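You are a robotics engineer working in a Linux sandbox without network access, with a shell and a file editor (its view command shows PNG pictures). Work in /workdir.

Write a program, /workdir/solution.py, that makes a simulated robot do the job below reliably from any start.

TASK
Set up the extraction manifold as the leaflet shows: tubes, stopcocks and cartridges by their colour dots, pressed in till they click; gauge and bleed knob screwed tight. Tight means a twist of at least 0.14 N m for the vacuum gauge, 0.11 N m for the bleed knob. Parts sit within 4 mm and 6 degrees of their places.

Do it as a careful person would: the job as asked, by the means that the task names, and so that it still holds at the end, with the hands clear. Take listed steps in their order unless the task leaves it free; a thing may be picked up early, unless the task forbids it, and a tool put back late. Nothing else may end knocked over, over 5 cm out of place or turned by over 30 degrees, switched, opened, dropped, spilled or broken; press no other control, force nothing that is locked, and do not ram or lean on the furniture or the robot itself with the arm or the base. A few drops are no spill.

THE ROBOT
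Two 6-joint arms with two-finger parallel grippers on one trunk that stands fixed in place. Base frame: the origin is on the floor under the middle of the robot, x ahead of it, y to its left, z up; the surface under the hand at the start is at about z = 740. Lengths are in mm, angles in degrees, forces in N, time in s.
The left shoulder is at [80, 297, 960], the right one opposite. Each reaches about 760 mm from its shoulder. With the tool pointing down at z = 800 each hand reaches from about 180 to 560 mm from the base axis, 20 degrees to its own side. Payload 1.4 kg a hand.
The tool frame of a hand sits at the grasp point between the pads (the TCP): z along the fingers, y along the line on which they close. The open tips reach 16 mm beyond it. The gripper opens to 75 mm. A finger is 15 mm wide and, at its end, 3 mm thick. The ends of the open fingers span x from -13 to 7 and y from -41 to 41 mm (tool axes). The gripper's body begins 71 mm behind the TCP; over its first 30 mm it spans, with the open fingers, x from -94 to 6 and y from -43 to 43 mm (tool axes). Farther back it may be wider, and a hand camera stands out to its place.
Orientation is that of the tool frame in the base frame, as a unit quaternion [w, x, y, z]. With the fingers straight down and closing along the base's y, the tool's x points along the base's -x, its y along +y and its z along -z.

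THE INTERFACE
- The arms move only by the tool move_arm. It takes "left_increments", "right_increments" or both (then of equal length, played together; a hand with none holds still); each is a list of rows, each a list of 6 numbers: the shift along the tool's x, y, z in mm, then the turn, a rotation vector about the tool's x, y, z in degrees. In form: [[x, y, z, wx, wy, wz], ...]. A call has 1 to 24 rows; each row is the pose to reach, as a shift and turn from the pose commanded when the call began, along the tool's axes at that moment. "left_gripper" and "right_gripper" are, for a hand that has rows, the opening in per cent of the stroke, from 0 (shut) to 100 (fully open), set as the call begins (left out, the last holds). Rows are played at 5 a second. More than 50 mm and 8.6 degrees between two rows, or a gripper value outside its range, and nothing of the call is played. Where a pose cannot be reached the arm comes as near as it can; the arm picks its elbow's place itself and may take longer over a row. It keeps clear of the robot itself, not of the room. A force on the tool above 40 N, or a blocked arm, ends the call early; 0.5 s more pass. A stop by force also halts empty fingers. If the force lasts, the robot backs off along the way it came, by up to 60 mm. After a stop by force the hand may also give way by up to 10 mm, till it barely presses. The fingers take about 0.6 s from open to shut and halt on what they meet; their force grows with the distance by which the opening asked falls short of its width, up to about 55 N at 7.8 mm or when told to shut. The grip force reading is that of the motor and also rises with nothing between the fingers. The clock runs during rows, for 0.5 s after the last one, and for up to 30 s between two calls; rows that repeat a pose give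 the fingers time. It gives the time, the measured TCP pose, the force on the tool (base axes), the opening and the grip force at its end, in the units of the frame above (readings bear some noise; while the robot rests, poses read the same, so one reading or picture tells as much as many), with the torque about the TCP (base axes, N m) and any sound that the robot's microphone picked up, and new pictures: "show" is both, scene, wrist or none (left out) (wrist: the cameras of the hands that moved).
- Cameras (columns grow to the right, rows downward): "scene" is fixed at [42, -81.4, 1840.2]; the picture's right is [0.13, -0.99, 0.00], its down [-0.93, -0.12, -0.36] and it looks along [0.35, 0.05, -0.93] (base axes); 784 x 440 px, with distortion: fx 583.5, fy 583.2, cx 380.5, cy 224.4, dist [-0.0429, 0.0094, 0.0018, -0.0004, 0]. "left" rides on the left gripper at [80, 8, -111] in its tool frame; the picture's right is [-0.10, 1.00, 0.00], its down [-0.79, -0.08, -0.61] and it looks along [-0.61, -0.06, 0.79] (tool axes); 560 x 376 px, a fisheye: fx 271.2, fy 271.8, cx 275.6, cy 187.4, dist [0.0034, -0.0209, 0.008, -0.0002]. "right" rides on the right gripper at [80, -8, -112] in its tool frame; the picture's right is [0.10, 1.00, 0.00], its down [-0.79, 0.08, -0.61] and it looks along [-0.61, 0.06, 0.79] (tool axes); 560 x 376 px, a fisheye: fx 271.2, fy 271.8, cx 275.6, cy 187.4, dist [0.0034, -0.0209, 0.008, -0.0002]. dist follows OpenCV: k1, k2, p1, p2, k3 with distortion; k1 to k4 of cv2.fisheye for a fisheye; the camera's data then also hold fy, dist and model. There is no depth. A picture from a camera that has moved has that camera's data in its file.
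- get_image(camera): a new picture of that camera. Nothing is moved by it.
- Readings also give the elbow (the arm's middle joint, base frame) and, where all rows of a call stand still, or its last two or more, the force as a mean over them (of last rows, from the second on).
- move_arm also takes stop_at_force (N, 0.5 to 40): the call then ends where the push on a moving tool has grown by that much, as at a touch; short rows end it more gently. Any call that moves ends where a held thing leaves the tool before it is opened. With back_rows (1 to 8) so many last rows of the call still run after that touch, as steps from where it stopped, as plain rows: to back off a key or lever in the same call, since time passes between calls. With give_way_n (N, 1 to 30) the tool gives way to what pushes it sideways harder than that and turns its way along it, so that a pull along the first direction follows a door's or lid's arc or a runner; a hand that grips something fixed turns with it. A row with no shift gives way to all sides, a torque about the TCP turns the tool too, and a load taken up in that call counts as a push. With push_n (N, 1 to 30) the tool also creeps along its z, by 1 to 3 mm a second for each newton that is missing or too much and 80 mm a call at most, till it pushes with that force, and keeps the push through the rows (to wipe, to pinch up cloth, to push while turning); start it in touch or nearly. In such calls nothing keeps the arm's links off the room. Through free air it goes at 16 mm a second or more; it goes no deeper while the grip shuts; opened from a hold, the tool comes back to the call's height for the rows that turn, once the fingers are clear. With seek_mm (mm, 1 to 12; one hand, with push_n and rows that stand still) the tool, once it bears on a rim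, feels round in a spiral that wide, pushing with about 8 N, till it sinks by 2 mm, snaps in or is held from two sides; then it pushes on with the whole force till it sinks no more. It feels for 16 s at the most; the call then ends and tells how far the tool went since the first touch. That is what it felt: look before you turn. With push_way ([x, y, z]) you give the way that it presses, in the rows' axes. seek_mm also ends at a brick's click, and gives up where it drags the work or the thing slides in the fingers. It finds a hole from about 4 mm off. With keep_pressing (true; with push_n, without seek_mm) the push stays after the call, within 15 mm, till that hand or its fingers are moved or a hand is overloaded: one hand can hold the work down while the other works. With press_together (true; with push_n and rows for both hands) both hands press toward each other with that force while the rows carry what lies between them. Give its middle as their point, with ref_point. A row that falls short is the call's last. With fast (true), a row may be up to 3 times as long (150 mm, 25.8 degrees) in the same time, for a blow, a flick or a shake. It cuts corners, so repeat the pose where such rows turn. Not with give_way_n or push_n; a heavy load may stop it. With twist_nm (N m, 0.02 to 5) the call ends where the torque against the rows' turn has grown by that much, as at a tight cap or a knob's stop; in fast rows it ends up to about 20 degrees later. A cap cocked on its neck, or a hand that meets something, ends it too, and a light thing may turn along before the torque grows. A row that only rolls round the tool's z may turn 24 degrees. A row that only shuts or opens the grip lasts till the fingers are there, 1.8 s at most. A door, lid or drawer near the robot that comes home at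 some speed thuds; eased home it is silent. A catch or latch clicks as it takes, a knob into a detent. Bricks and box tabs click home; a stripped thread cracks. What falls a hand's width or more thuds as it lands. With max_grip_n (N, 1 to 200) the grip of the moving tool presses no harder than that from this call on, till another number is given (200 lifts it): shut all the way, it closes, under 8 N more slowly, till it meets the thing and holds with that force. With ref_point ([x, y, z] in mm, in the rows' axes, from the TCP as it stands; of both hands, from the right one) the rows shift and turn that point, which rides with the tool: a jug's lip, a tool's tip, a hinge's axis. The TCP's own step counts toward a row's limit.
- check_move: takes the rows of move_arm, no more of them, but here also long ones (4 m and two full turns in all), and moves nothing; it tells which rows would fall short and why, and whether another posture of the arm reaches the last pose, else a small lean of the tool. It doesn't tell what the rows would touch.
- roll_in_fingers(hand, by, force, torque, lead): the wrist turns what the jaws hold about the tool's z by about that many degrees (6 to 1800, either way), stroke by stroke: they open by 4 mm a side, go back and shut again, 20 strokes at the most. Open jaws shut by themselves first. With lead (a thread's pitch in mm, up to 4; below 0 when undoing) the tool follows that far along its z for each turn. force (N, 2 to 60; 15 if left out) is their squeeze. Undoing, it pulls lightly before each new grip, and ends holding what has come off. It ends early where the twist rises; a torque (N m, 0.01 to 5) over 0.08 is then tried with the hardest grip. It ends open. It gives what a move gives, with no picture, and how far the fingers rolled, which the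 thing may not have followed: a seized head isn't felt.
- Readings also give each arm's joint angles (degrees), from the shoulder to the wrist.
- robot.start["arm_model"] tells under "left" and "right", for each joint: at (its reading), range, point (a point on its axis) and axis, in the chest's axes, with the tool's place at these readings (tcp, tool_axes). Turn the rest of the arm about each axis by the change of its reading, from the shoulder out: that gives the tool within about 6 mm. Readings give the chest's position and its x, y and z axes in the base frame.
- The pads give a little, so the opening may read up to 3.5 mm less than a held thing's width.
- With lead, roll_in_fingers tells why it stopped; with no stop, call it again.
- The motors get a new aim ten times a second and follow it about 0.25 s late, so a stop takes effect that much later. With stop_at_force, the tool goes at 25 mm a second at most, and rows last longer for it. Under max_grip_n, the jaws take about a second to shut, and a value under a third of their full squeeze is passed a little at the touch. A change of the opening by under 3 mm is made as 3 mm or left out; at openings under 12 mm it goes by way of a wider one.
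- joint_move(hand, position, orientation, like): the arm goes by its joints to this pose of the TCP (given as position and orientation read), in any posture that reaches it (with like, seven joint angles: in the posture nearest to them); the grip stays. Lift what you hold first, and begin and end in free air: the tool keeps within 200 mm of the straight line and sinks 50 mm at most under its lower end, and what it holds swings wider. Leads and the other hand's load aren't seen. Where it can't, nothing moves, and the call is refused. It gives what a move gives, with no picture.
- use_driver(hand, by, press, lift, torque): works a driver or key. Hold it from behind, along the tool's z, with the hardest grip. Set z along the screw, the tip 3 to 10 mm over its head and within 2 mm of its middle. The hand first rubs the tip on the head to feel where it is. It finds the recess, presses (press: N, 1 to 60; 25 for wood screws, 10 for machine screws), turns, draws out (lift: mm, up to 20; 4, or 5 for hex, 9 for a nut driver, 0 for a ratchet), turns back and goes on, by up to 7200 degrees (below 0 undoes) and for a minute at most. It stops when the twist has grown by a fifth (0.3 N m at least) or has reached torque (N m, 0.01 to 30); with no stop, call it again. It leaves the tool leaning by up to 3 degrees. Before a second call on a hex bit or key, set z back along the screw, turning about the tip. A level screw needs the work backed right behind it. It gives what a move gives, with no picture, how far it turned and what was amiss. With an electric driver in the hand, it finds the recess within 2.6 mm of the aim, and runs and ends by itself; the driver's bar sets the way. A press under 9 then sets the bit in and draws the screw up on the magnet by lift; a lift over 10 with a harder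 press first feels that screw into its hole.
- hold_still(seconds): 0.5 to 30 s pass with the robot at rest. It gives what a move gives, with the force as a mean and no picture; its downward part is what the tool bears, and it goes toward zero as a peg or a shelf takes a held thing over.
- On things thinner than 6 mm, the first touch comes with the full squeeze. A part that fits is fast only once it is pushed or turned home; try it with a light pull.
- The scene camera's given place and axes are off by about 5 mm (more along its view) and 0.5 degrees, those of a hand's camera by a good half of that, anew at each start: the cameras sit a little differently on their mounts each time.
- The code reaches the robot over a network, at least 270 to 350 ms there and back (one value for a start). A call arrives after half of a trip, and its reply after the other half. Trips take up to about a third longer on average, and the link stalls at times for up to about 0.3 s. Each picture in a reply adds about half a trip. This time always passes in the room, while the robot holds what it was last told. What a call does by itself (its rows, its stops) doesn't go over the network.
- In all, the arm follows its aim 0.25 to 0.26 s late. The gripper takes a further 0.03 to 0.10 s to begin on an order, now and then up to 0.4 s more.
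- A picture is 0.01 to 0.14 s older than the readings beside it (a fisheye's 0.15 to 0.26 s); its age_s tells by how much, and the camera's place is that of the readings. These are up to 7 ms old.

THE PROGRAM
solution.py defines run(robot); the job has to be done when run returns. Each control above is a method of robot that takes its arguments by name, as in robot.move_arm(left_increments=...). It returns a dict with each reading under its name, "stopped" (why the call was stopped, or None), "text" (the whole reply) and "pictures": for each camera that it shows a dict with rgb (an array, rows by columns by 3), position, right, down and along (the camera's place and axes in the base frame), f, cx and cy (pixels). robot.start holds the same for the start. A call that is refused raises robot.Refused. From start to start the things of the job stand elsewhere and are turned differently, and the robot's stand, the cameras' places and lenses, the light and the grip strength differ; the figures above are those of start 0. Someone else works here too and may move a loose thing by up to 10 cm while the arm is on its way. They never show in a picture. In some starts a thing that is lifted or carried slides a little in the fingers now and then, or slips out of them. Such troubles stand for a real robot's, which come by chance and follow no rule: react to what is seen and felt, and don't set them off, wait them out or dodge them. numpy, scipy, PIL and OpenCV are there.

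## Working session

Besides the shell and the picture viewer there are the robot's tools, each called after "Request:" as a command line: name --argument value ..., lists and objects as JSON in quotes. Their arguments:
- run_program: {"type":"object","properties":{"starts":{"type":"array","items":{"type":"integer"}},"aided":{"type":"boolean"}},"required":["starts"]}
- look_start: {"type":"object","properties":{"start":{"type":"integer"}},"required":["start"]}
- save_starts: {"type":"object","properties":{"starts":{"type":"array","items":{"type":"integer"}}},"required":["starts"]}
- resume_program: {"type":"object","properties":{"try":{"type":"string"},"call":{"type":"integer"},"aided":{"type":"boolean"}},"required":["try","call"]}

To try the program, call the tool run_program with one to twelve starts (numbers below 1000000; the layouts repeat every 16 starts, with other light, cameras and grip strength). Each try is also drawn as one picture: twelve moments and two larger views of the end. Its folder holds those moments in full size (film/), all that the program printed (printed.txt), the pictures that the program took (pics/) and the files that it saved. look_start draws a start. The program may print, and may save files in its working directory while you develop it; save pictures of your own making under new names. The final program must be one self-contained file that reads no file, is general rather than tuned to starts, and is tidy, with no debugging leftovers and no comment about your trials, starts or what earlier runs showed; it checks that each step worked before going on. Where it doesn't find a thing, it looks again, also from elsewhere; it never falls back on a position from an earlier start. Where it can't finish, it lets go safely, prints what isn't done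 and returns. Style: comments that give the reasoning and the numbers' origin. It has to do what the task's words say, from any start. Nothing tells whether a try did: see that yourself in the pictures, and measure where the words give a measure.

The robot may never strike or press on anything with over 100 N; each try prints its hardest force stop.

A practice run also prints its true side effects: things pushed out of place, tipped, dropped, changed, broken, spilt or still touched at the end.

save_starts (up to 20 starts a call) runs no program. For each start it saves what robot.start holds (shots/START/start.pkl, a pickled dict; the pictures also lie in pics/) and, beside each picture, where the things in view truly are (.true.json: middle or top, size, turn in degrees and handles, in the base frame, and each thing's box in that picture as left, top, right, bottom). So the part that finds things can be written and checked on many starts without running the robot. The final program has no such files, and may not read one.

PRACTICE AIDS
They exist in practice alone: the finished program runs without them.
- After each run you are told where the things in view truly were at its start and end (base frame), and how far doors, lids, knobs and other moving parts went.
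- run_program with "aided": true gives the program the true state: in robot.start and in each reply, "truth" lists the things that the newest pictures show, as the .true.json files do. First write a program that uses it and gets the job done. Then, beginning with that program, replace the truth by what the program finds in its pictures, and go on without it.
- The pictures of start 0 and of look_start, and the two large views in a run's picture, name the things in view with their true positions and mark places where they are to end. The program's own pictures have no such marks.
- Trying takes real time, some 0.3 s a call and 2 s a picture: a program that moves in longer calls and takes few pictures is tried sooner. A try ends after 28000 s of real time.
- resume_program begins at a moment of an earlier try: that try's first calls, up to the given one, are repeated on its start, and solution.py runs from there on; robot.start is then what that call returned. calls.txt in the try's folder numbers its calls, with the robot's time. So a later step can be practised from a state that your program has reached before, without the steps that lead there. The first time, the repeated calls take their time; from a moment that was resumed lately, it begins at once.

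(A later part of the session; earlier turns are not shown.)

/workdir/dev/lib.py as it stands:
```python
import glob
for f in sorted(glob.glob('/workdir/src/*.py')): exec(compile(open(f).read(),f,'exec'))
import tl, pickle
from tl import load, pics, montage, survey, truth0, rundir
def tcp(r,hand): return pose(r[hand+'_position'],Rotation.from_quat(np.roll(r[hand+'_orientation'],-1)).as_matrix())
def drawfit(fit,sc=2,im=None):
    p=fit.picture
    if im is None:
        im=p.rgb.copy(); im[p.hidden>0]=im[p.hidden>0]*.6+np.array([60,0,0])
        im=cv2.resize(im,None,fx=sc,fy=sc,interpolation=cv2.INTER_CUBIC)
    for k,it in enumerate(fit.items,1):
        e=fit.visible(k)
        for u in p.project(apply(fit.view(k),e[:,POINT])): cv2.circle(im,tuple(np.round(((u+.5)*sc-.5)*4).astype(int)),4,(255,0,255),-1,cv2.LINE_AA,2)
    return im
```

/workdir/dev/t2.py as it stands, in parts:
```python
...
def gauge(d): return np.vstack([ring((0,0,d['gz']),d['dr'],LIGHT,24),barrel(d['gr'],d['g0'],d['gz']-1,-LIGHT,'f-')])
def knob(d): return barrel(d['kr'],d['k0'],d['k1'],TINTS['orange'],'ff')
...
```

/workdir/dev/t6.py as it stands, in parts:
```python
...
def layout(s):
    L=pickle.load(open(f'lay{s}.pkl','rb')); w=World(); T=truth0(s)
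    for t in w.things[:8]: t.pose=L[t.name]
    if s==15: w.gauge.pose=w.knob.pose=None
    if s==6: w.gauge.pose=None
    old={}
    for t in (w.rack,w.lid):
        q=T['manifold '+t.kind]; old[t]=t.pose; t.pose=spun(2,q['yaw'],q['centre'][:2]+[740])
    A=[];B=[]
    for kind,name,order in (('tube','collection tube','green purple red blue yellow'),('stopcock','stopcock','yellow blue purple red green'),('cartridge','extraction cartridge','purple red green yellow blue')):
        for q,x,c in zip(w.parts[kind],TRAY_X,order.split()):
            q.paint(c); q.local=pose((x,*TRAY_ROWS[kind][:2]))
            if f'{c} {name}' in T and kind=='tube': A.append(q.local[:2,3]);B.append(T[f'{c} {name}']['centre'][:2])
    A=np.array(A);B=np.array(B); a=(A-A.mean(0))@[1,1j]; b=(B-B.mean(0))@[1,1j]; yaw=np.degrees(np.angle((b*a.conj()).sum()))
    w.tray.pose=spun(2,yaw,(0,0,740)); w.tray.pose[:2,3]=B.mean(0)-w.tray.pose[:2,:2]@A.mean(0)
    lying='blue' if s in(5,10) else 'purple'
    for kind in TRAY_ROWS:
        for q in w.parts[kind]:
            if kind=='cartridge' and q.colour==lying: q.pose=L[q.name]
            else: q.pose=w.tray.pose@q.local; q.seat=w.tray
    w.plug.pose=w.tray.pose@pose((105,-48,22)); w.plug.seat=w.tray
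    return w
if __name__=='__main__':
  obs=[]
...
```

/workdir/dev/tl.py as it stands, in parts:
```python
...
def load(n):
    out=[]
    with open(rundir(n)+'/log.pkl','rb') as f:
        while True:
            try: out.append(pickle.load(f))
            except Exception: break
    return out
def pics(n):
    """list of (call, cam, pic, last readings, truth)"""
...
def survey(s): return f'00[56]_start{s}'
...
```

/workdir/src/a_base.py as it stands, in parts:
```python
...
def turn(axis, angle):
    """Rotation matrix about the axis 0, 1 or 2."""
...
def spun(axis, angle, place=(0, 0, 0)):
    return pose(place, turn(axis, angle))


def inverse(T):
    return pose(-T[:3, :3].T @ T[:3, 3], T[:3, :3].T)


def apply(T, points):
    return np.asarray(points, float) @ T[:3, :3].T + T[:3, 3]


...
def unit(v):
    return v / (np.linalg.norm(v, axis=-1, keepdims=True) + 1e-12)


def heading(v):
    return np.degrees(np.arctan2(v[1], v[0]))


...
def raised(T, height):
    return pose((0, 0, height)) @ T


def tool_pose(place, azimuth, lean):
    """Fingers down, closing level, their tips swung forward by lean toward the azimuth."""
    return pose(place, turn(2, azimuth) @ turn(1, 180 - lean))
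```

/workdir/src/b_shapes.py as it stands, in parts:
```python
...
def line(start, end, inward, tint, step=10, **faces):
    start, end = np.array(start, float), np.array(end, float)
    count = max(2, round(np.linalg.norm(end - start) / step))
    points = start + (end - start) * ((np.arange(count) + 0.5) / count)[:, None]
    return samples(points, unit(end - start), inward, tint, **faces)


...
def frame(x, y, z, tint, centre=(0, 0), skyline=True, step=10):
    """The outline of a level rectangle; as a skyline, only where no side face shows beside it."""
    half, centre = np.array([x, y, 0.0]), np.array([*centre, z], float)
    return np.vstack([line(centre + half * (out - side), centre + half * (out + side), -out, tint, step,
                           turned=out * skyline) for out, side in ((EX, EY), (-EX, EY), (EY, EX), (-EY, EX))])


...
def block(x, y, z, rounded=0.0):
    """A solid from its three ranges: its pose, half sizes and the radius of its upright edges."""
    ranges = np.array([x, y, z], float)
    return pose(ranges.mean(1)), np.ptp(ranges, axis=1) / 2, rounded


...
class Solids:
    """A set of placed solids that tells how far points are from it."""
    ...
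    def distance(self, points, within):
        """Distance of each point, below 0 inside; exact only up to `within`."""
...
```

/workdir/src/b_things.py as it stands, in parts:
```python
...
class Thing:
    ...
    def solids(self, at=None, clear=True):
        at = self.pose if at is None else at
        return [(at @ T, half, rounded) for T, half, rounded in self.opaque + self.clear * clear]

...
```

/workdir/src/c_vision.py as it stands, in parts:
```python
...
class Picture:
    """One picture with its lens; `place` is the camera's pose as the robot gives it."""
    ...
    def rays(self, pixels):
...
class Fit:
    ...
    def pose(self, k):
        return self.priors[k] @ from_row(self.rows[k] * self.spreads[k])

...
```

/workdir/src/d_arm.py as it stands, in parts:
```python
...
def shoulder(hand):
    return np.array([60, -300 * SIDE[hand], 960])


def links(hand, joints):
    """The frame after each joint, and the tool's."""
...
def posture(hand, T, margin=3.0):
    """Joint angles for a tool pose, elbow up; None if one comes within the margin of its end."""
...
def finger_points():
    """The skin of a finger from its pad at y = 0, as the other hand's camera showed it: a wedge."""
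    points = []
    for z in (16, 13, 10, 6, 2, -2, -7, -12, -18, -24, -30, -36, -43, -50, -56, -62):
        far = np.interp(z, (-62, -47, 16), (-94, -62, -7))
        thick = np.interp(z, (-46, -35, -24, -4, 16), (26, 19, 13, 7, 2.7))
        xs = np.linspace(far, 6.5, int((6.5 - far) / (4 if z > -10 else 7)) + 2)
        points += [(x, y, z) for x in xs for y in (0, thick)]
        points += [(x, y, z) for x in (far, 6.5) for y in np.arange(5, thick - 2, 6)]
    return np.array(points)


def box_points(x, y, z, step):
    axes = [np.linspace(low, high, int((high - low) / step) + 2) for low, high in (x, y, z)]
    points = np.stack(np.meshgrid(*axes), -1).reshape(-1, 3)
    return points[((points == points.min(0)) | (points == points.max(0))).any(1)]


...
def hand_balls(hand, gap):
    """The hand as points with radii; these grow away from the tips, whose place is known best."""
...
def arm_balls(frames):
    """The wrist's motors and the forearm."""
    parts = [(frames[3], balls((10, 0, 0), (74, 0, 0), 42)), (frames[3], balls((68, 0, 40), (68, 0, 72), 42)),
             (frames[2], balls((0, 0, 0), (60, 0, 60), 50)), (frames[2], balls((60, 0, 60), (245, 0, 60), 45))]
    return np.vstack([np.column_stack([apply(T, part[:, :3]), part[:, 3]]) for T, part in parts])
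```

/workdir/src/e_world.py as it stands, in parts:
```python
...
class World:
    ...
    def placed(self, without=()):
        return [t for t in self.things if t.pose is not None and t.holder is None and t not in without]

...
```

View /workdir/v/a.png

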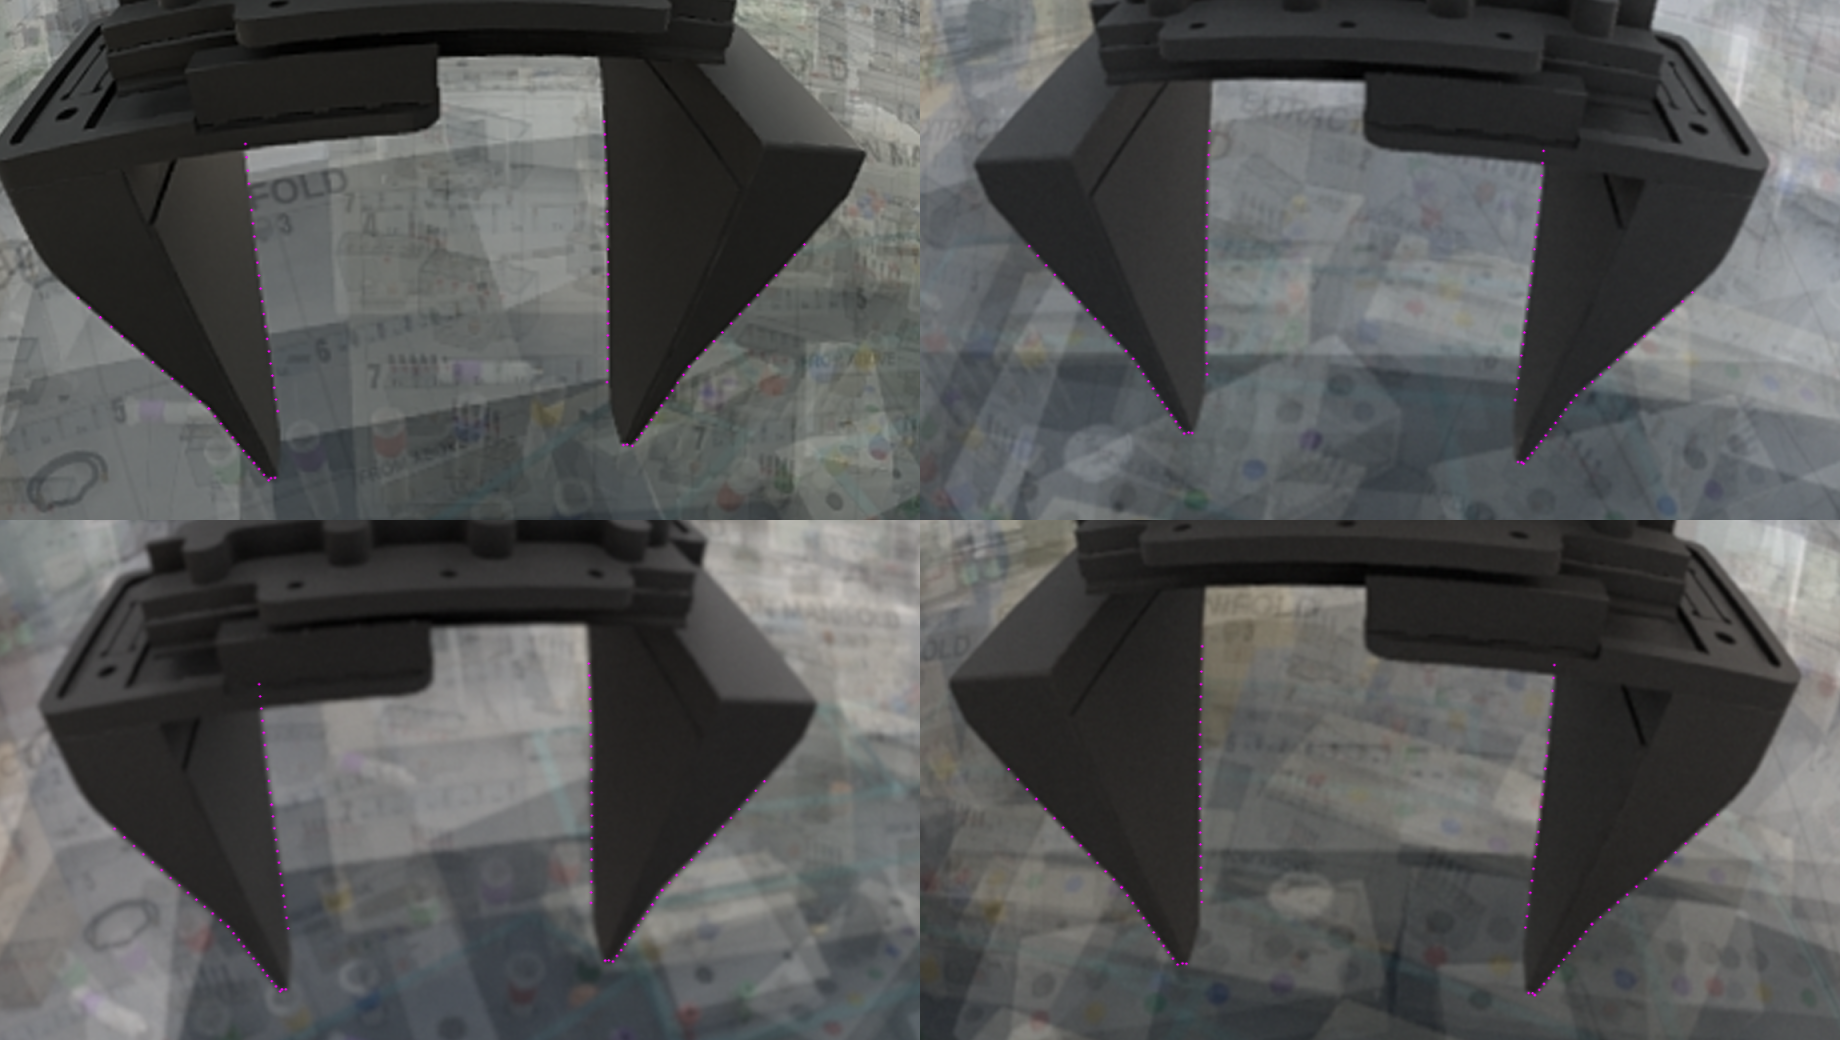

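```bash
cd /workdir/src; python3 - <<'E'
s=open('d_arm.py').read()
s=s.replace('''        far = np.interp(z, (-62, -47, 16), (-94, -62, -7))
        thick = np.interp(z, (-46, -35, -24, -4, 16), (26, 19, 13, 7, 2.7))
        xs = np.linspace(far, 6.5, int((6.5 - far) / (4 if z > -10 else 7)) + 2)
        points += [(x, y, z) for x in xs for y in (0, thick)]
        points += [(x, y, z) for x in (far, 6.5) for y in np.arange(5, thick - 2, 6)]
''','''        far = np.interp(z, (-62, -47, 16), (-94, -58, -7))
        thick = np.interp(z, (-46, -35, -24, -4, 16), (26, 19, 13, 6.5, 2.7))
        xs = np.linspace(far, 7.5, int((7.5 - far) / (4 if z > -10 else 7)) + 2)
        points += [(x, y, z) for x in xs for y in (0, thick)]
        points += [(x, y, z) for x in (far, 7.5) for y in np.arange(5, thick - 2, 6)]
''')
s=s.replace('''def box_points''','''def finger_outline():
    """The open fingers' outline as their own camera sees it: slanted back, outer side, tip."""
    edges = []
    for side in (1, -1):
        for start, end, inward, step in (((-8.9, 37.35, 12), (-41.4, 37.35, -36), EY, 3),
                                         ((8.4, 38.7, 12), (8.5, 43.5, -15), -EY, 2.5),
                                         ((8.5, 43.5, -15), (8.7, 55.7, -45), -EY, 2.5),
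                                         ((5.6, 38.1, 16), (5.6, 39.4, 16), -EX - EZ, 1)):
            mirror = np.array([1, side, 1])
            edges.append(line(mirror * start, mirror * end, mirror * inward, -LIGHT, step, least=-1))
    return np.vstack(edges)


def box_points''')
open('d_arm.py','w').write(s)
E
cd ../dev; cat > t9.py <<'E'
from bag import *
for s in range(16):
    L=pickle.load(open(f'full{s}.pkl','rb')); T=L['tank']
    f=lambda X:None if X is None else (int(X[0,3]),int(X[1,3]),int(heading(X[:,0])))
    g=lambda n:None if L[n] is None else f(inverse(T)@L[n])
    c=L[('blue' if s in(5,10) else 'purple')+' cartridge']
    print(s,'tank',f(T),'stand/t',g('stand'),'leaf/t',g('leaflet'),'tray',f(L['tray']),'g',f(L['gauge']),'k',f(L['knob']),'c',None if c is None else (int(c[0,3]),int(c[1,3]),int(heading(c[:,2]))))
E
python3 t9.py
```

```text
0 tank (471, -84, -84) stand/t (185, -180, 0) leaf/t (-103, 123, -14) tray (392, 185, -86) g (251, 34, 0) k (294, -59, 0) c (539, 336, 82)
1 tank (405, -88, -86) stand/t (185, -180, 0) leaf/t (16, 178, 0) tray (327, 186, -95) g (369, -471, -5) k (347, -393, 0) c (371, 365, 118)
2 tank (469, -111, -96) stand/t (183, -180, 0) leaf/t (-85, 164, -2) tray (494, 183, -70) g (531, -275, 0) k (200, -373, 0) c (598, 377, 106)
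3 tank (530, -110, -89) stand/t (184, -180, 0) leaf/t (32, 183, 4) tray (534, 173, -107) g (646, -99, -7) k (339, -179, 0) c (479, 381, -161)
4 tank (507, 6, -90) stand/t (185, -180, 0) leaf/t (-51, 185, -3) tray (420, 307, -81) g (305, -287, -6) k (554, -156, 0) c (636, 410, 60)
5 tank (408, -94, -96) stand/t (185, -180, 0) leaf/t (0, 202, 0) tray (501, 218, -70) g (558, -68, 0) k (541, -300, 0) c (499, 11, -7)
6 tank (485, -174, -91) stand/t (159, -183, 11) leaf/t (-68, 187, 1) tray (464, 128, -76) g None k (263, -234, 0) c (582, 367, -101)
7 tank (414, -119, -92) stand/t (185, -180, 0) leaf/t (6, 168, 1) tray (323, 187, -116) g (354, -339, -3) k (230, -141, 0) c None
8 tank (539, -176, -94) stand/t (118, -201, -5) leaf/t (-91, 83, -3) tray (514, 130, -90) g (310, -156, 4) k (389, -343, 0) c (496, 317, -177)
9 tank (518, -105, -83) stand/t (185, -180, 0) leaf/t (-18, 200, -1) tray (378, 153, -94) g (640, -185, 3) k (475, -257, 0) c (337, 344, 42)
10 tank (542, -28, -92) stand/t (185, -180, 0) leaf/t (-25, 182, -3) tray (474, 288, -84) g (368, 95, 0) k (356, -76, 0) c (668, 175, -158)
11 tank (558, -21, -84) stand/t (185, -180, 0) leaf/t (0, 203, 0) tray (497, 250, -96) g (336, -96, 0) k (386, 72, 0) c (643, 407, -64)
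12 tank (480, -116, -87) stand/t (134, -187, -3) leaf/t (1, 204, 0) tray (487, 169, -63) g (271, -452, -5) k (284, -390, 0) c (536, 378, 167)
13 tank (459, 72, -83) stand/t (185, -180, 0) leaf/t (-85, 159, -6) tray (413, 341, -87) g (241, -121, 0) k (334, -272, 0) c (392, 527, -9)
14 tank (510, -85, -83) stand/t (185, -180, 0) leaf/t (-3, 188, -4) tray (498, 201, -87) g (295, 9, 4) k (642, -161, 0) c (363, 299, -174)
15 tank (392, -179, -91) stand/t None leaf/t (349, 409, 0) tray (282, 130, -122) g None k None c (432, 337, 148)
```

```bash
cd /workdir/src; cat > f_plan.py <<'E'
# ---------------------------------------------------------------- planning grips and ways

# The bench top, the beam that carries the arms, and the mast on it.
FURNITURE = [block((0, 1500), (-1500, 1500), (BENCH - 200, BENCH)), block((-150, 105), (-400, 400), (BENCH, 895)),
             block((-150, 40), (-70, 70), (895, 1600))]

# Round parts: width, the width to open to, and choices of the height that the pads are centred
# on, how far beyond the TCP that lies, and a cost. The tips end 16 mm beyond the TCP.
ROUND_GRIPS = {'tube': (16, 16, ((90, 7, 0), (93, 9, 1), (70, 5, 2), (50, 11, 4), (88, 11, 3))),
               'cartridge': (15.6, 21, ((45, 6, 0), (36, 8, 1), (50, 11, 2), (70, 4, 4))),
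               'stopcock': (12, 12, ((29, 7, 0), (31, 11, 1))), 'plug': (11.4, 11.4, ((20, 9, 0), (21, 12, 1))),
               'gauge': (42, 42, ((29, 4, 0), (30, 9, 1))), 'knob': (26, 26, ((22, 8, 0), (22, 11, 1)))}


class Grip:
    """A way to hold a thing: the tool's pose in the thing's frame. Like grips share their key."""

    def __init__(self, frame, width, span, cost, key):
        self.frame, self.width, self.span, self.cost, self.key = frame, width, span, cost, key


def grips(thing, at):
    """The grips on a thing in this pose, with the jaws closing level."""
    if thing.kind == 'rack':
        for azimuth, lean in itertools.product((90, -90, 0, 180), range(-20, 56, 5)):
            width = 6 if azimuth % 180 else 30
            T = tool_pose((0, 0, 97), azimuth, lean) @ pose((0, 0, -4))
            yield Grip(T, width, width, 8 * (width > 6), (azimuth, lean))
    elif thing.kind == 'lid':
        for azimuth, lean, x in itertools.product((0, 180), range(-20, 56, 5), (0, -15, 15, -90, 90)):
            # The lowest corner of the tips stays 2 mm over the plate.
            drop = 7.5 * abs(np.sin(np.radians(lean))) + 7 * np.cos(np.radians(lean))
            T = tool_pose((x, 0, 32 + drop), azimuth, lean) @ pose((0, 0, -9))
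            if abs(x) < 50:
                yield Grip(T, 24, 24, abs(x) / 10 + abs(lean) / 15, (azimuth, lean, x))
    else:
        width, span, places = ROUND_GRIPS[thing.kind]
        up = at[2, :3]
        azimuths = range(0, 360, 10) if abs(up[2]) > 0.9 else (heading(up), heading(-up))
        for azimuth, lean, (height, beyond, cost) in itertools.product(azimuths, range(-180, 180, 5), places):
            if (turn(2, azimuth) @ turn(1, -lean))[:, 2] @ up > 0.2:
                T = tool_pose((0, 0, height), azimuth, lean) @ pose((0, 0, -beyond))
                key = (lean, height, beyond) + (round(azimuth / 10) % 36,) * (thing.kind == 'stopcock')
                yield Grip(T, width, span, cost, key)


def clearance(hand, joints, gap, solids, load=None, within=25.0):
    """How far the arm, and the balls of its load in the tool's frame, are from the solids."""
    frames = links(hand, joints)
    least = within
    for part in (hand_balls(hand, gap), load):
        if part is not None:
            for group in (part[part[:, 3] <= 4], part[part[:, 3] > 4]):
                if len(group):
                    gaps = solids.distance(apply(frames[6], group[:, :3]), least + group[:, 3].max() + 1)
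                    least = min(least, (gaps - group[:, 3]).min())
    part = arm_balls(frames)
    return min(least, (solids.distance(part[:, :3], max(least, 0) + 51) - part[:, 3]).min())


def strain(joints):
    """A cost for postures near the joints' ends or with the elbow nearly straight."""
    room = np.minimum(joints - LIMITS[:, 0], LIMITS[:, 1] - joints)
    room[2] = joints[2] - 25
    return (np.maximum(0, 1 - room / 20) ** 2).sum() * 4 + (abs(joints[5]) + abs(joints[4] - 90)) / 60


class Site:
    """A pose in which a thing is taken or put, and the grips that a hand can use there."""

    def __init__(self, world, thing, at, lift, slack, seat=None):
        self.thing, self.at, self.lift, self.slack, self.seat = thing, at, lift, slack, seat
        others = [s for t in world.placed([thing]) for s in t.solids()]
        self.solids = Solids(FURNITURE + others + self.own_solids())
        self.options, self.checked = {}, {}

    def own_solids(self):
        return self.thing.solids(self.at)

    def reachable(self, hand):
        """For each key, the grips that the joints allow, the easiest first."""
        if hand not in self.options:
            self.options[hand] = {}
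            for grip in grips(self.thing, self.at):
                T = self.at @ grip.frame
                outward = unit(T[:2, 3] - shoulder(hand)[:2])
                if outward @ T[:2, 1] > 0.999 or outward @ (T[:2, 2] - T[:2, 0]) < -0.8:
                    continue
                low = posture(hand, T, 5)
                high = None if low is None else posture(hand, raised(T, self.lift), 4)
                if high is not None:
                    self.options[hand].setdefault(grip.key, []).append((strain(low) + strain(high) / 2, grip))
            for entries in self.options[hand].values():
                entries.sort(key=lambda entry: entry[0])
        return self.options[hand]

    def room(self, hand, grip):
        """The least clearance of the open hand on its way straight down to the grip."""
        least = 8.0
        for height in (0, 8, 18, 30, 50, 75, 100):
            if height <= max(self.lift, 30) and least > 0:
                joints = posture(hand, raised(self.at @ grip.frame, height), 1)
                if joints is None:
                    return 0.0
                least = min(least, clearance(hand, joints, grip.span + 2 * self.slack, self.solids, within=least))
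        return least

    def best(self, hand, key):
        """Cost and grip of the best free choice for this key, or None."""
        if (hand, key) not in self.checked:
            free = []
            for cost, grip in self.reachable(hand)[key]:
                if len(free) < 3:
                    room = self.room(hand, grip)
                    if room > 0.8:
                        free.append((cost + 10 / room, grip))
            self.checked[hand, key] = min(free, key=lambda entry: entry[0], default=None)
        return self.checked[hand, key]


def transfer(start, end, hands=HANDS, enough=8):
    """The best way to carry a thing from one site to another in one grip: cost, hand, two grips."""
    ranked = []
    for hand in hands:
        here = start.reachable(hand)
        there = end.reachable(hand) if here else {}
        ranked += [(here[key][0][0] + there[key][0][0] + here[key][0][1].cost, hand, key) for key in here if key in there]
    ways = []
    for _, hand, key in sorted(ranked, key=lambda entry: entry[0]):
        take = start.best(hand, key)
        put = take and end.best(hand, key)
        if put:
            ways.append((take[0] + put[0] + take[1].cost, hand, take[1], put[1]))
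            if len(ways) >= enough:
                break
    return min(ways, key=lambda way: way[0], default=None)


E
cd ../dev; cat > t10.py <<'E'
from t6 import *
def full(s):
    w=layout(s); L=pickle.load(open(f'full{s}.pkl','rb'))
    for t in w.things:
        if L[t.name] is not None: t.pose=L[t.name]
    if s==15: w.leaflet.pose=w.tank.pose@pose((-30,180,0)); w.stand.pose=w.tank.pose@pose((130,-190,0)); w.knob.pose=pose((220,-236,740)); w.gauge.pose=pose((230,-100,740))
    if s==6: w.gauge.pose=spun(2,180,(227,-392,740))@RESTS['gauge'][1]
    if s in(8,12): w.knob.pose=w.knob.pose@RESTS['knob'][2]
    if s==7: w.parts['cartridge'][0].pose=pose((400,380,740))@RESTS['cartridge'][0]
    return w
def desc(way,a,b):
    if way is None: return '--'
    c,h,g1,g2=way; T1=a.at@g1.frame; T2=b.at@g2.frame
    return f'{h[0]}{c:.0f}{list(g1.key)}az{heading(-T1[:,0]+T1[:,2]*0):.0f}/{heading(-T2[:,0]):.0f} r{a.room(h,g1):.1f}/{b.room(h,g2):.1f}'.replace(' ','',len(g1.key)-1)
if __name__=='__main__':
  for s in map(int,sys.argv[1:]):
    w=full(s); T=w.tank.pose; t0=time.time(); out=[]
    def go(t,at,l1,l2,s1=5,s2=2.5):
        a=Site(w,t,t.pose,l1,s1); b=Site(w,t,at,l2,s2); way=transfer(a,b,enough=3)
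        if way: out.append(t.name[:3]+':'+way[1][0]+str(way[2].key[0 if t.kind not in('rack','lid') else 1]))
        else:
            f=lambda S:''.join(h[0] for h in HANDS if any(S.best(h,k) for k in S.reachable(h)))
            out.append(t.name[:3]+':X('+f(a)+'>'+f(b)+')')
        t.seat=None; t.pose=at
    for t in (w.gauge,w.knob): go(t,T@pose((*VALVE_HOLES[t.kind],BLOCK_TOP-9)),30,25,8)
    go(w.rack,T@pose((0,0,7)),30,125); out.append('|')
    by=lambda k:sorted(w.parts[k],key=lambda t:-PORTS[t.colour])
    for t in by('tube'): go(t,w.rack.pose@pose((PORTS[t.colour],0,4)),35,60,4,2)
    out.append('|'); go(w.lid,T@pose((0,0,102)),30,35); out.append('|')
    for t in by('stopcock'): go(t,w.lid.pose@pose((PORTS[t.colour],0,34)),25,25)
    go(w.plug,w.lid.pose@pose((90,0,34)),25,25); out.append('|')
    for t in by('cartridge'): go(t,w.lid.pose@pose((PORTS[t.colour],0,61)),35,30,3,2)
    print(s,' '.join(out),round(time.time()-t0),flush=True)
E
python3 - <<'E'
import sys; sys.path.insert(0,'/workdir/dev')
from bag import *
p=Picture([p for p in pics(survey(0)) if p[1]=='scene'][-1][2])
for uv in [(85,325),(598,390)]:
    d=p.place[:3,:3]@p.rays(uv); print(p.place[:3,3]+d*(893-p.place[2,3])/d[2])
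E
timeout 550 python3 t10.py 0 2 4 6 8 10 12 14 & timeout 550 python3 t10.py 1 3 5 7 9 11 13 15; wait
```

```text
[161.73 425.02 893.  ]
[ 167.65 -411.57  893.  ]
0 gau:r0 kno:l20 rac:r20 | pur:l40 blu:r35 gre:l35 yel:r30 red:l15 | lid:X(>lr) | pur:l45 blu:l40 gre:l30 yel:l25 red:l30 plu:r10 | pur:X(l>lr) blu:l40 gre:l45 yel:r25 red:l25 30
1 gau:r-10 kno:r0 rac:r10 | pur:r45 blu:r35 gre:l35 yel:r30 red:l10 | lid:r10 | pur:l35 blu:l30 gre:l30 yel:l20 red:l30 plu:l40 | pur:l75 blu:l40 gre:r30 yel:l25 red:r45 31
3 gau:X(>lr) kno:l35 rac:X(r>r) | pur:X(l>r) blu:r55 gre:l55 yel:l35 red:l35 | lid:X(>lr) | pur:l60 blu:l55 gre:l50 yel:l45 red:l35 plu:r25 | pur:X(l>lr) blu:r45 gre:l60 yel:l45 red:l45 28
2 gau:r5 kno:r-10 rac:r20 | pur:l40 blu:r55 gre:l45 yel:l35 red:l30 | lid:r30 | pur:r40 blu:r50 gre:r30 yel:l30 red:l30 plu:r25 | pur:X(>lr) blu:l45 gre:r60 yel:l40 red:r55 30
4 gau:r25 kno:r35 rac:r35 | pur:l35 blu:X(lr>r) gre:l35 yel:l30 red:l15 | lid:X(r>lr) | pur:l35 blu:l30 gre:l25 yel:l20 red:l20 plu:l35 | pur:X(>lr) blu:l40 gre:l40 yel:r60 red:l25 28
5 gau:r30 kno:r5 rac:r10 | pur:l35 blu:r60 gre:l35 yel:l30 red:l10 | lid:r0 | pur:r50 blu:l30 gre:l30 yel:l20 red:l30 plu:l40 | pur:l45 blu:X(>lr) gre:r60 yel:l25 red:l25 30
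6 gau:X(r>lr) kno:r0 rac:r15 | pur:r50 blu:r40 gre:l55 yel:l45 red:l45 | lid:X(>lr) | pur:r25 blu:r30 gre:r15 yel:l50 red:r30 plu:r10 | pur:l75 blu:l55 gre:r45 yel:l45 red:l45 31
7 gau:r-10 kno:r0 rac:r10 | pur:l35 blu:r35 gre:l35 yel:r15 red:l15 | lid:r0 | pur:l40 blu:l40 gre:l30 yel:l20 red:l20 plu:r5 | pur:l75 blu:l45 gre:r40 yel:l25 red:r45 35
8 gau:r0 kno:X(>lr) rac:r45 | pur:r60 blu:r45 gre:X(l>r) yel:r40 red:X(lr>r) | lid:r30 | pur:r40 blu:r50 gre:r20 yel:l60 red:r30 plu:r15 | pur:X(l>lr) blu:r40 gre:l60 yel:l60 red:r60 38
9 gau:X(>lr) kno:r0 rac:r25 | pur:r45 blu:r35 gre:l45 yel:r30 red:l35 | lid:X(>lr) | pur:r25 blu:l50 gre:r20 yel:l40 red:l30 plu:r15 | pur:l75 blu:l60 gre:r30 yel:r40 red:l45 34
10 gau:r25 kno:l25 rac:r40 | pur:l40 blu:X(l>r) gre:l40 yel:l35 red:l30 | lid:r45 | pur:l50 blu:l45 gre:l40 yel:l30 red:l30 plu:l60 | pur:l60 blu:X(>lr) gre:l45 yel:l45 red:l45 31
11 gau:r25 kno:r20 rac:r40 | pur:l45 blu:X(lr>r) gre:l50 yel:l35 red:l30 | lid:X(>l) | pur:l60 blu:l50 gre:l45 yel:l35 red:l30 plu:r30 | pur:X(>lr) blu:l45 gre:l45 yel:r60 red:l45 30
13 gau:l0 kno:r30 rac:r40 | pur:l15 blu:l10 gre:l35 yel:l10 red:l10 | lid:r35 | pur:l20 blu:l15 gre:l15 yel:l10 red:l10 plu:r35 | pur:l75 blu:l25 gre:l20 yel:l20 red:l20 32
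12 gau:r0 kno:X(r>lr) rac:r20 | pur:r60 blu:r50 gre:l45 yel:l35 red:l30 | lid:X(>lr) | pur:r40 blu:r40 gre:r25 yel:l30 red:r30 plu:r35 | pur:X(l>lr) blu:l45 gre:l45 yel:r45 red:l40 34
14 gau:r0 kno:r50 rac:r25 | pur:X(l>r) blu:r55 gre:l45 yel:l35 red:l30 | lid:X(>lr) | pur:r50 blu:l45 gre:r30 yel:l35 red:l25 plu:r25 | pur:X(l>lr) blu:l45 gre:r60 yel:l45 red:l40 37
15 gau:l20 kno:r0 rac:r0 | pur:r35 blu:r10 gre:l45 yel:r10 red:l25 | lid:r5 | pur:r15 blu:l45 gre:l40 yel:l30 red:l25 plu:r0 | pur:X(l>lr) blu:r20 gre:l45 yel:l45 red:l40 41
```

```bash
cd /workdir && ls && wc -l src/*.py && cat src/a_base.py src/b_shapes.py
```

```text
dev
pics
runs
shots
solution.py
src
start0
v
   89 src/a_base.py
  118 src/b_shapes.py
  145 src/b_things.py
  292 src/c_vision.py
  110 src/d_arm.py
   66 src/e_world.py
  138 src/f_plan.py
  958 total
"""Sets up the extraction manifold with two arms.

Every thing has a model: edges that the cameras match, and solids that the hands keep clear of.
A hand's picture gives the true place of that hand among the things, so each grip and each
insertion is aimed from a picture taken just before it. Lengths are in mm, angles in degrees.
"""
import itertools

import cv2
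import numpy as np
from scipy.spatial.transform import Rotation

BENCH = 740.0
HANDS = ('left', 'right')
EX, EY, EZ = np.eye(3)


class Trouble(Exception):
    """A step that did not work out."""


# ---------------------------------------------------------------- poses

def turn(axis, angle):
    """Rotation matrix about the axis 0, 1 or 2."""
    c, s = np.cos(np.radians(angle)), np.sin(np.radians(angle))
    i, j = (axis + 1) % 3, (axis + 2) % 3
    matrix = np.eye(3)
    matrix[i, i] = matrix[j, j] = c
    matrix[i, j], matrix[j, i] = -s, s
    return matrix


def pose(place=(0, 0, 0), axes=None):
    matrix = np.eye(4)
    matrix[:3, 3] = place
    if axes is not None:
        matrix[:3, :3] = axes
    return matrix


def spun(axis, angle, place=(0, 0, 0)):
    return pose(place, turn(axis, angle))


def inverse(T):
    return pose(-T[:3, :3].T @ T[:3, 3], T[:3, :3].T)


def apply(T, points):
    return np.asarray(points, float) @ T[:3, :3].T + T[:3, 3]


def from_row(row):
    """Pose of a shift and a rotation vector, as in a row of move_arm."""
    return pose(row[:3], Rotation.from_rotvec(row[3:], degrees=True).as_matrix())


def to_row(T):
    return np.r_[T[:3, 3], Rotation.from_matrix(T[:3, :3]).as_rotvec(degrees=True)]


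def apart(A, B):
    """Distance and angle between two poses."""
    row = to_row(inverse(A) @ B)
    return np.linalg.norm(row[:3]), np.linalg.norm(row[3:])


def unit(v):
    return v / (np.linalg.norm(v, axis=-1, keepdims=True) + 1e-12)


def heading(v):
    return np.degrees(np.arctan2(v[1], v[0]))


def angle_between(a, b):
    return np.degrees(np.arccos(np.clip(unit(a) @ unit(b), -1, 1)))


def raised(T, height):
    return pose((0, 0, height)) @ T


def tool_pose(place, azimuth, lean):
    """Fingers down, closing level, their tips swung forward by lean toward the azimuth."""
    return pose(place, turn(2, azimuth) @ turn(1, 180 - lean))


# ---------------------------------------------------------------- edges and solids

# An edge sample: its point, its direction, the way to its inner side, the change of colour on
# stepping inside, a face that must look at the camera, one that must not, how squarely the first
# must, and whether the change may as well be the other way (shiny metal, unknown background).
POINT, ALONG, INWARD, TINT, SHOWN, TURNED = (slice(k, k + 3) for k in range(0, 18, 3))
LEAST, EITHER = 18, 19
NONE = np.zeros(3)
LIGHT = np.ones(3) / 3
# Apart from LIGHT the tints sum to nothing, so they don't care how bright the background is.
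TINTS = {'red': (0.8, -0.4, -0.4), 'yellow': (0.45, 0.3, -0.75), 'green': (-0.7, 1, -0.3),
         'blue': (-0.5, -0.3, 0.8), 'purple': (0.2, -1, 0.8), 'grey': (-0.5, -0.35, -0.15),
         'orange': (0.7, -0.1, -0.6), 'teal': (-1, 0.6, 0.4), 'brass': (0.5, 0.2, -0.7)}


def samples(points, along, inward, tint, shown=EZ, turned=NONE, least=0.15):
    columns = [np.broadcast_to(np.array(v, float), np.shape(points))
               for v in (points, along, inward, tint, shown, turned)]
    return np.column_stack(columns + [np.full(len(points), least), np.zeros(len(points))])


def line(start, end, inward, tint, step=10, **faces):
    start, end = np.array(start, float), np.array(end, float)
    count = max(2, round(np.linalg.norm(end - start) / step))
    points = start + (end - start) * ((np.arange(count) + 0.5) / count)[:, None]
    return samples(points, unit(end - start), inward, tint, **faces)


def spokes(count, phase=0.0):
    angles = (np.arange(count) + phase) * 2 * np.pi / count
    return np.column_stack([np.cos(angles), np.sin(angles), 0 * angles])


def ring(centre, radius, tint, count=12, shown=EZ):
    """The outline of a flat dot or hole."""
    out = spokes(count)
    return samples(centre + radius * out, np.cross(EZ, out), -out, tint, shown)


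def frame(x, y, z, tint, centre=(0, 0), skyline=True, step=10):
    """The outline of a level rectangle; as a skyline, only where no side face shows beside it."""
    half, centre = np.array([x, y, 0.0]), np.array([*centre, z], float)
    return np.vstack([line(centre + half * (out - side), centre + half * (out + side), -out, tint, step,
                           turned=out * skyline) for out, side in ((EX, EY), (-EX, EY), (EY, EX), (-EY, EX))])


def skirt(x, y, z, tint, centre=(0, 0), sides=(EX, -EX, EY, -EY)):
    """The lower edges of a box's side faces."""
    half, centre = np.array([x, y, 0.0]), np.array([*centre, z], float)
    return np.vstack([line(centre + half * (out - np.cross(EZ, out)), centre + half * (out + np.cross(EZ, out)),
                           EZ, tint, shown=out) for out in sides])


def barrel(radius, low, high, tint, ends='bb', count=3):
    """A cylinder round z: its two flanks, and its ends as a band's border (b), free (f) or unseen."""
    out, edges = spokes(20), []
    for z, way in itertools.product(low + (high - low) * (np.arange(count) + 0.5) / count, (0.5, -0.5)):
        edges.append(samples(radius * out + z * EZ, EZ, -out, tint, spokes(20, way), spokes(20, -way), 0))
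    out = spokes(14)
    for z, way, end in ((low, -EZ, ends[0]), (high, EZ, ends[1])):
        rim = radius * out + z * EZ, np.cross(EZ, out)
        if end in 'bf':
            edges.append(samples(*rim, -way, tint, out, way * (end == 'f'), 0.2))
        if end == 'f':
            edges.append(samples(*rim, -out, tint, way, out, 0))
    return np.vstack(edges)


def either(edges):
    edges[:, EITHER] = 1
    return edges


def moved(T, edges):
    edges = edges.copy()
    edges[:, :18] = (edges[:, :18].reshape(-1, 3) @ T[:3, :3].T).reshape(-1, 18)
    edges[:, POINT] += T[:3, 3]
    return edges


def block(x, y, z, rounded=0.0):
    """A solid from its three ranges: its pose, half sizes and the radius of its upright edges."""
    ranges = np.array([x, y, z], float)
    return pose(ranges.mean(1)), np.ptp(ranges, axis=1) / 2, rounded


def rod(radius, low, high, x=0.0, y=0.0):
    return block((x - radius, x + radius), (y - radius, y + radius), (low, high), radius)


class Solids:
    """A set of placed solids that tells how far points are from it."""

    def __init__(self, solids):
        self.poses = np.array([s[0] for s in solids]).reshape(-1, 4, 4)
        self.halves = np.array([s[1] for s in solids]).reshape(-1, 3)
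        self.rounds = np.array([s[2] for s in solids])
        extent = np.einsum('mij,mj->mi', np.abs(self.poses[:, :3, :3]), self.halves)
        self.low, self.high = self.poses[:, :3, 3] - extent, self.poses[:, :3, 3] + extent

    def distance(self, points, within):
        """Distance of each point, below 0 inside; exact only up to `within`."""
        result = np.full(len(points), float(within))
        near = ((self.low < points.max(0) + within) & (self.high > points.min(0) - within)).all(1)
        for m in np.flatnonzero(near):
            close = np.flatnonzero(((points > self.low[m] - within) & (points < self.high[m] + within)).all(1))
            if len(close):
                over = np.abs((points[close] - self.poses[m, :3, 3]) @ self.poses[m, :3, :3]) - self.halves[m]
                a, b = over[:, 0] + self.rounds[m], over[:, 1] + self.rounds[m]
                a, b = outside(a, b) - self.rounds[m], over[:, 2]
                result[close] = np.minimum(result[close], outside(a, b))
        return result


def outside(a, b):
    return np.hypot(np.maximum(a, 0), np.maximum(b, 0)) + np.minimum(np.maximum(a, b), 0)
```

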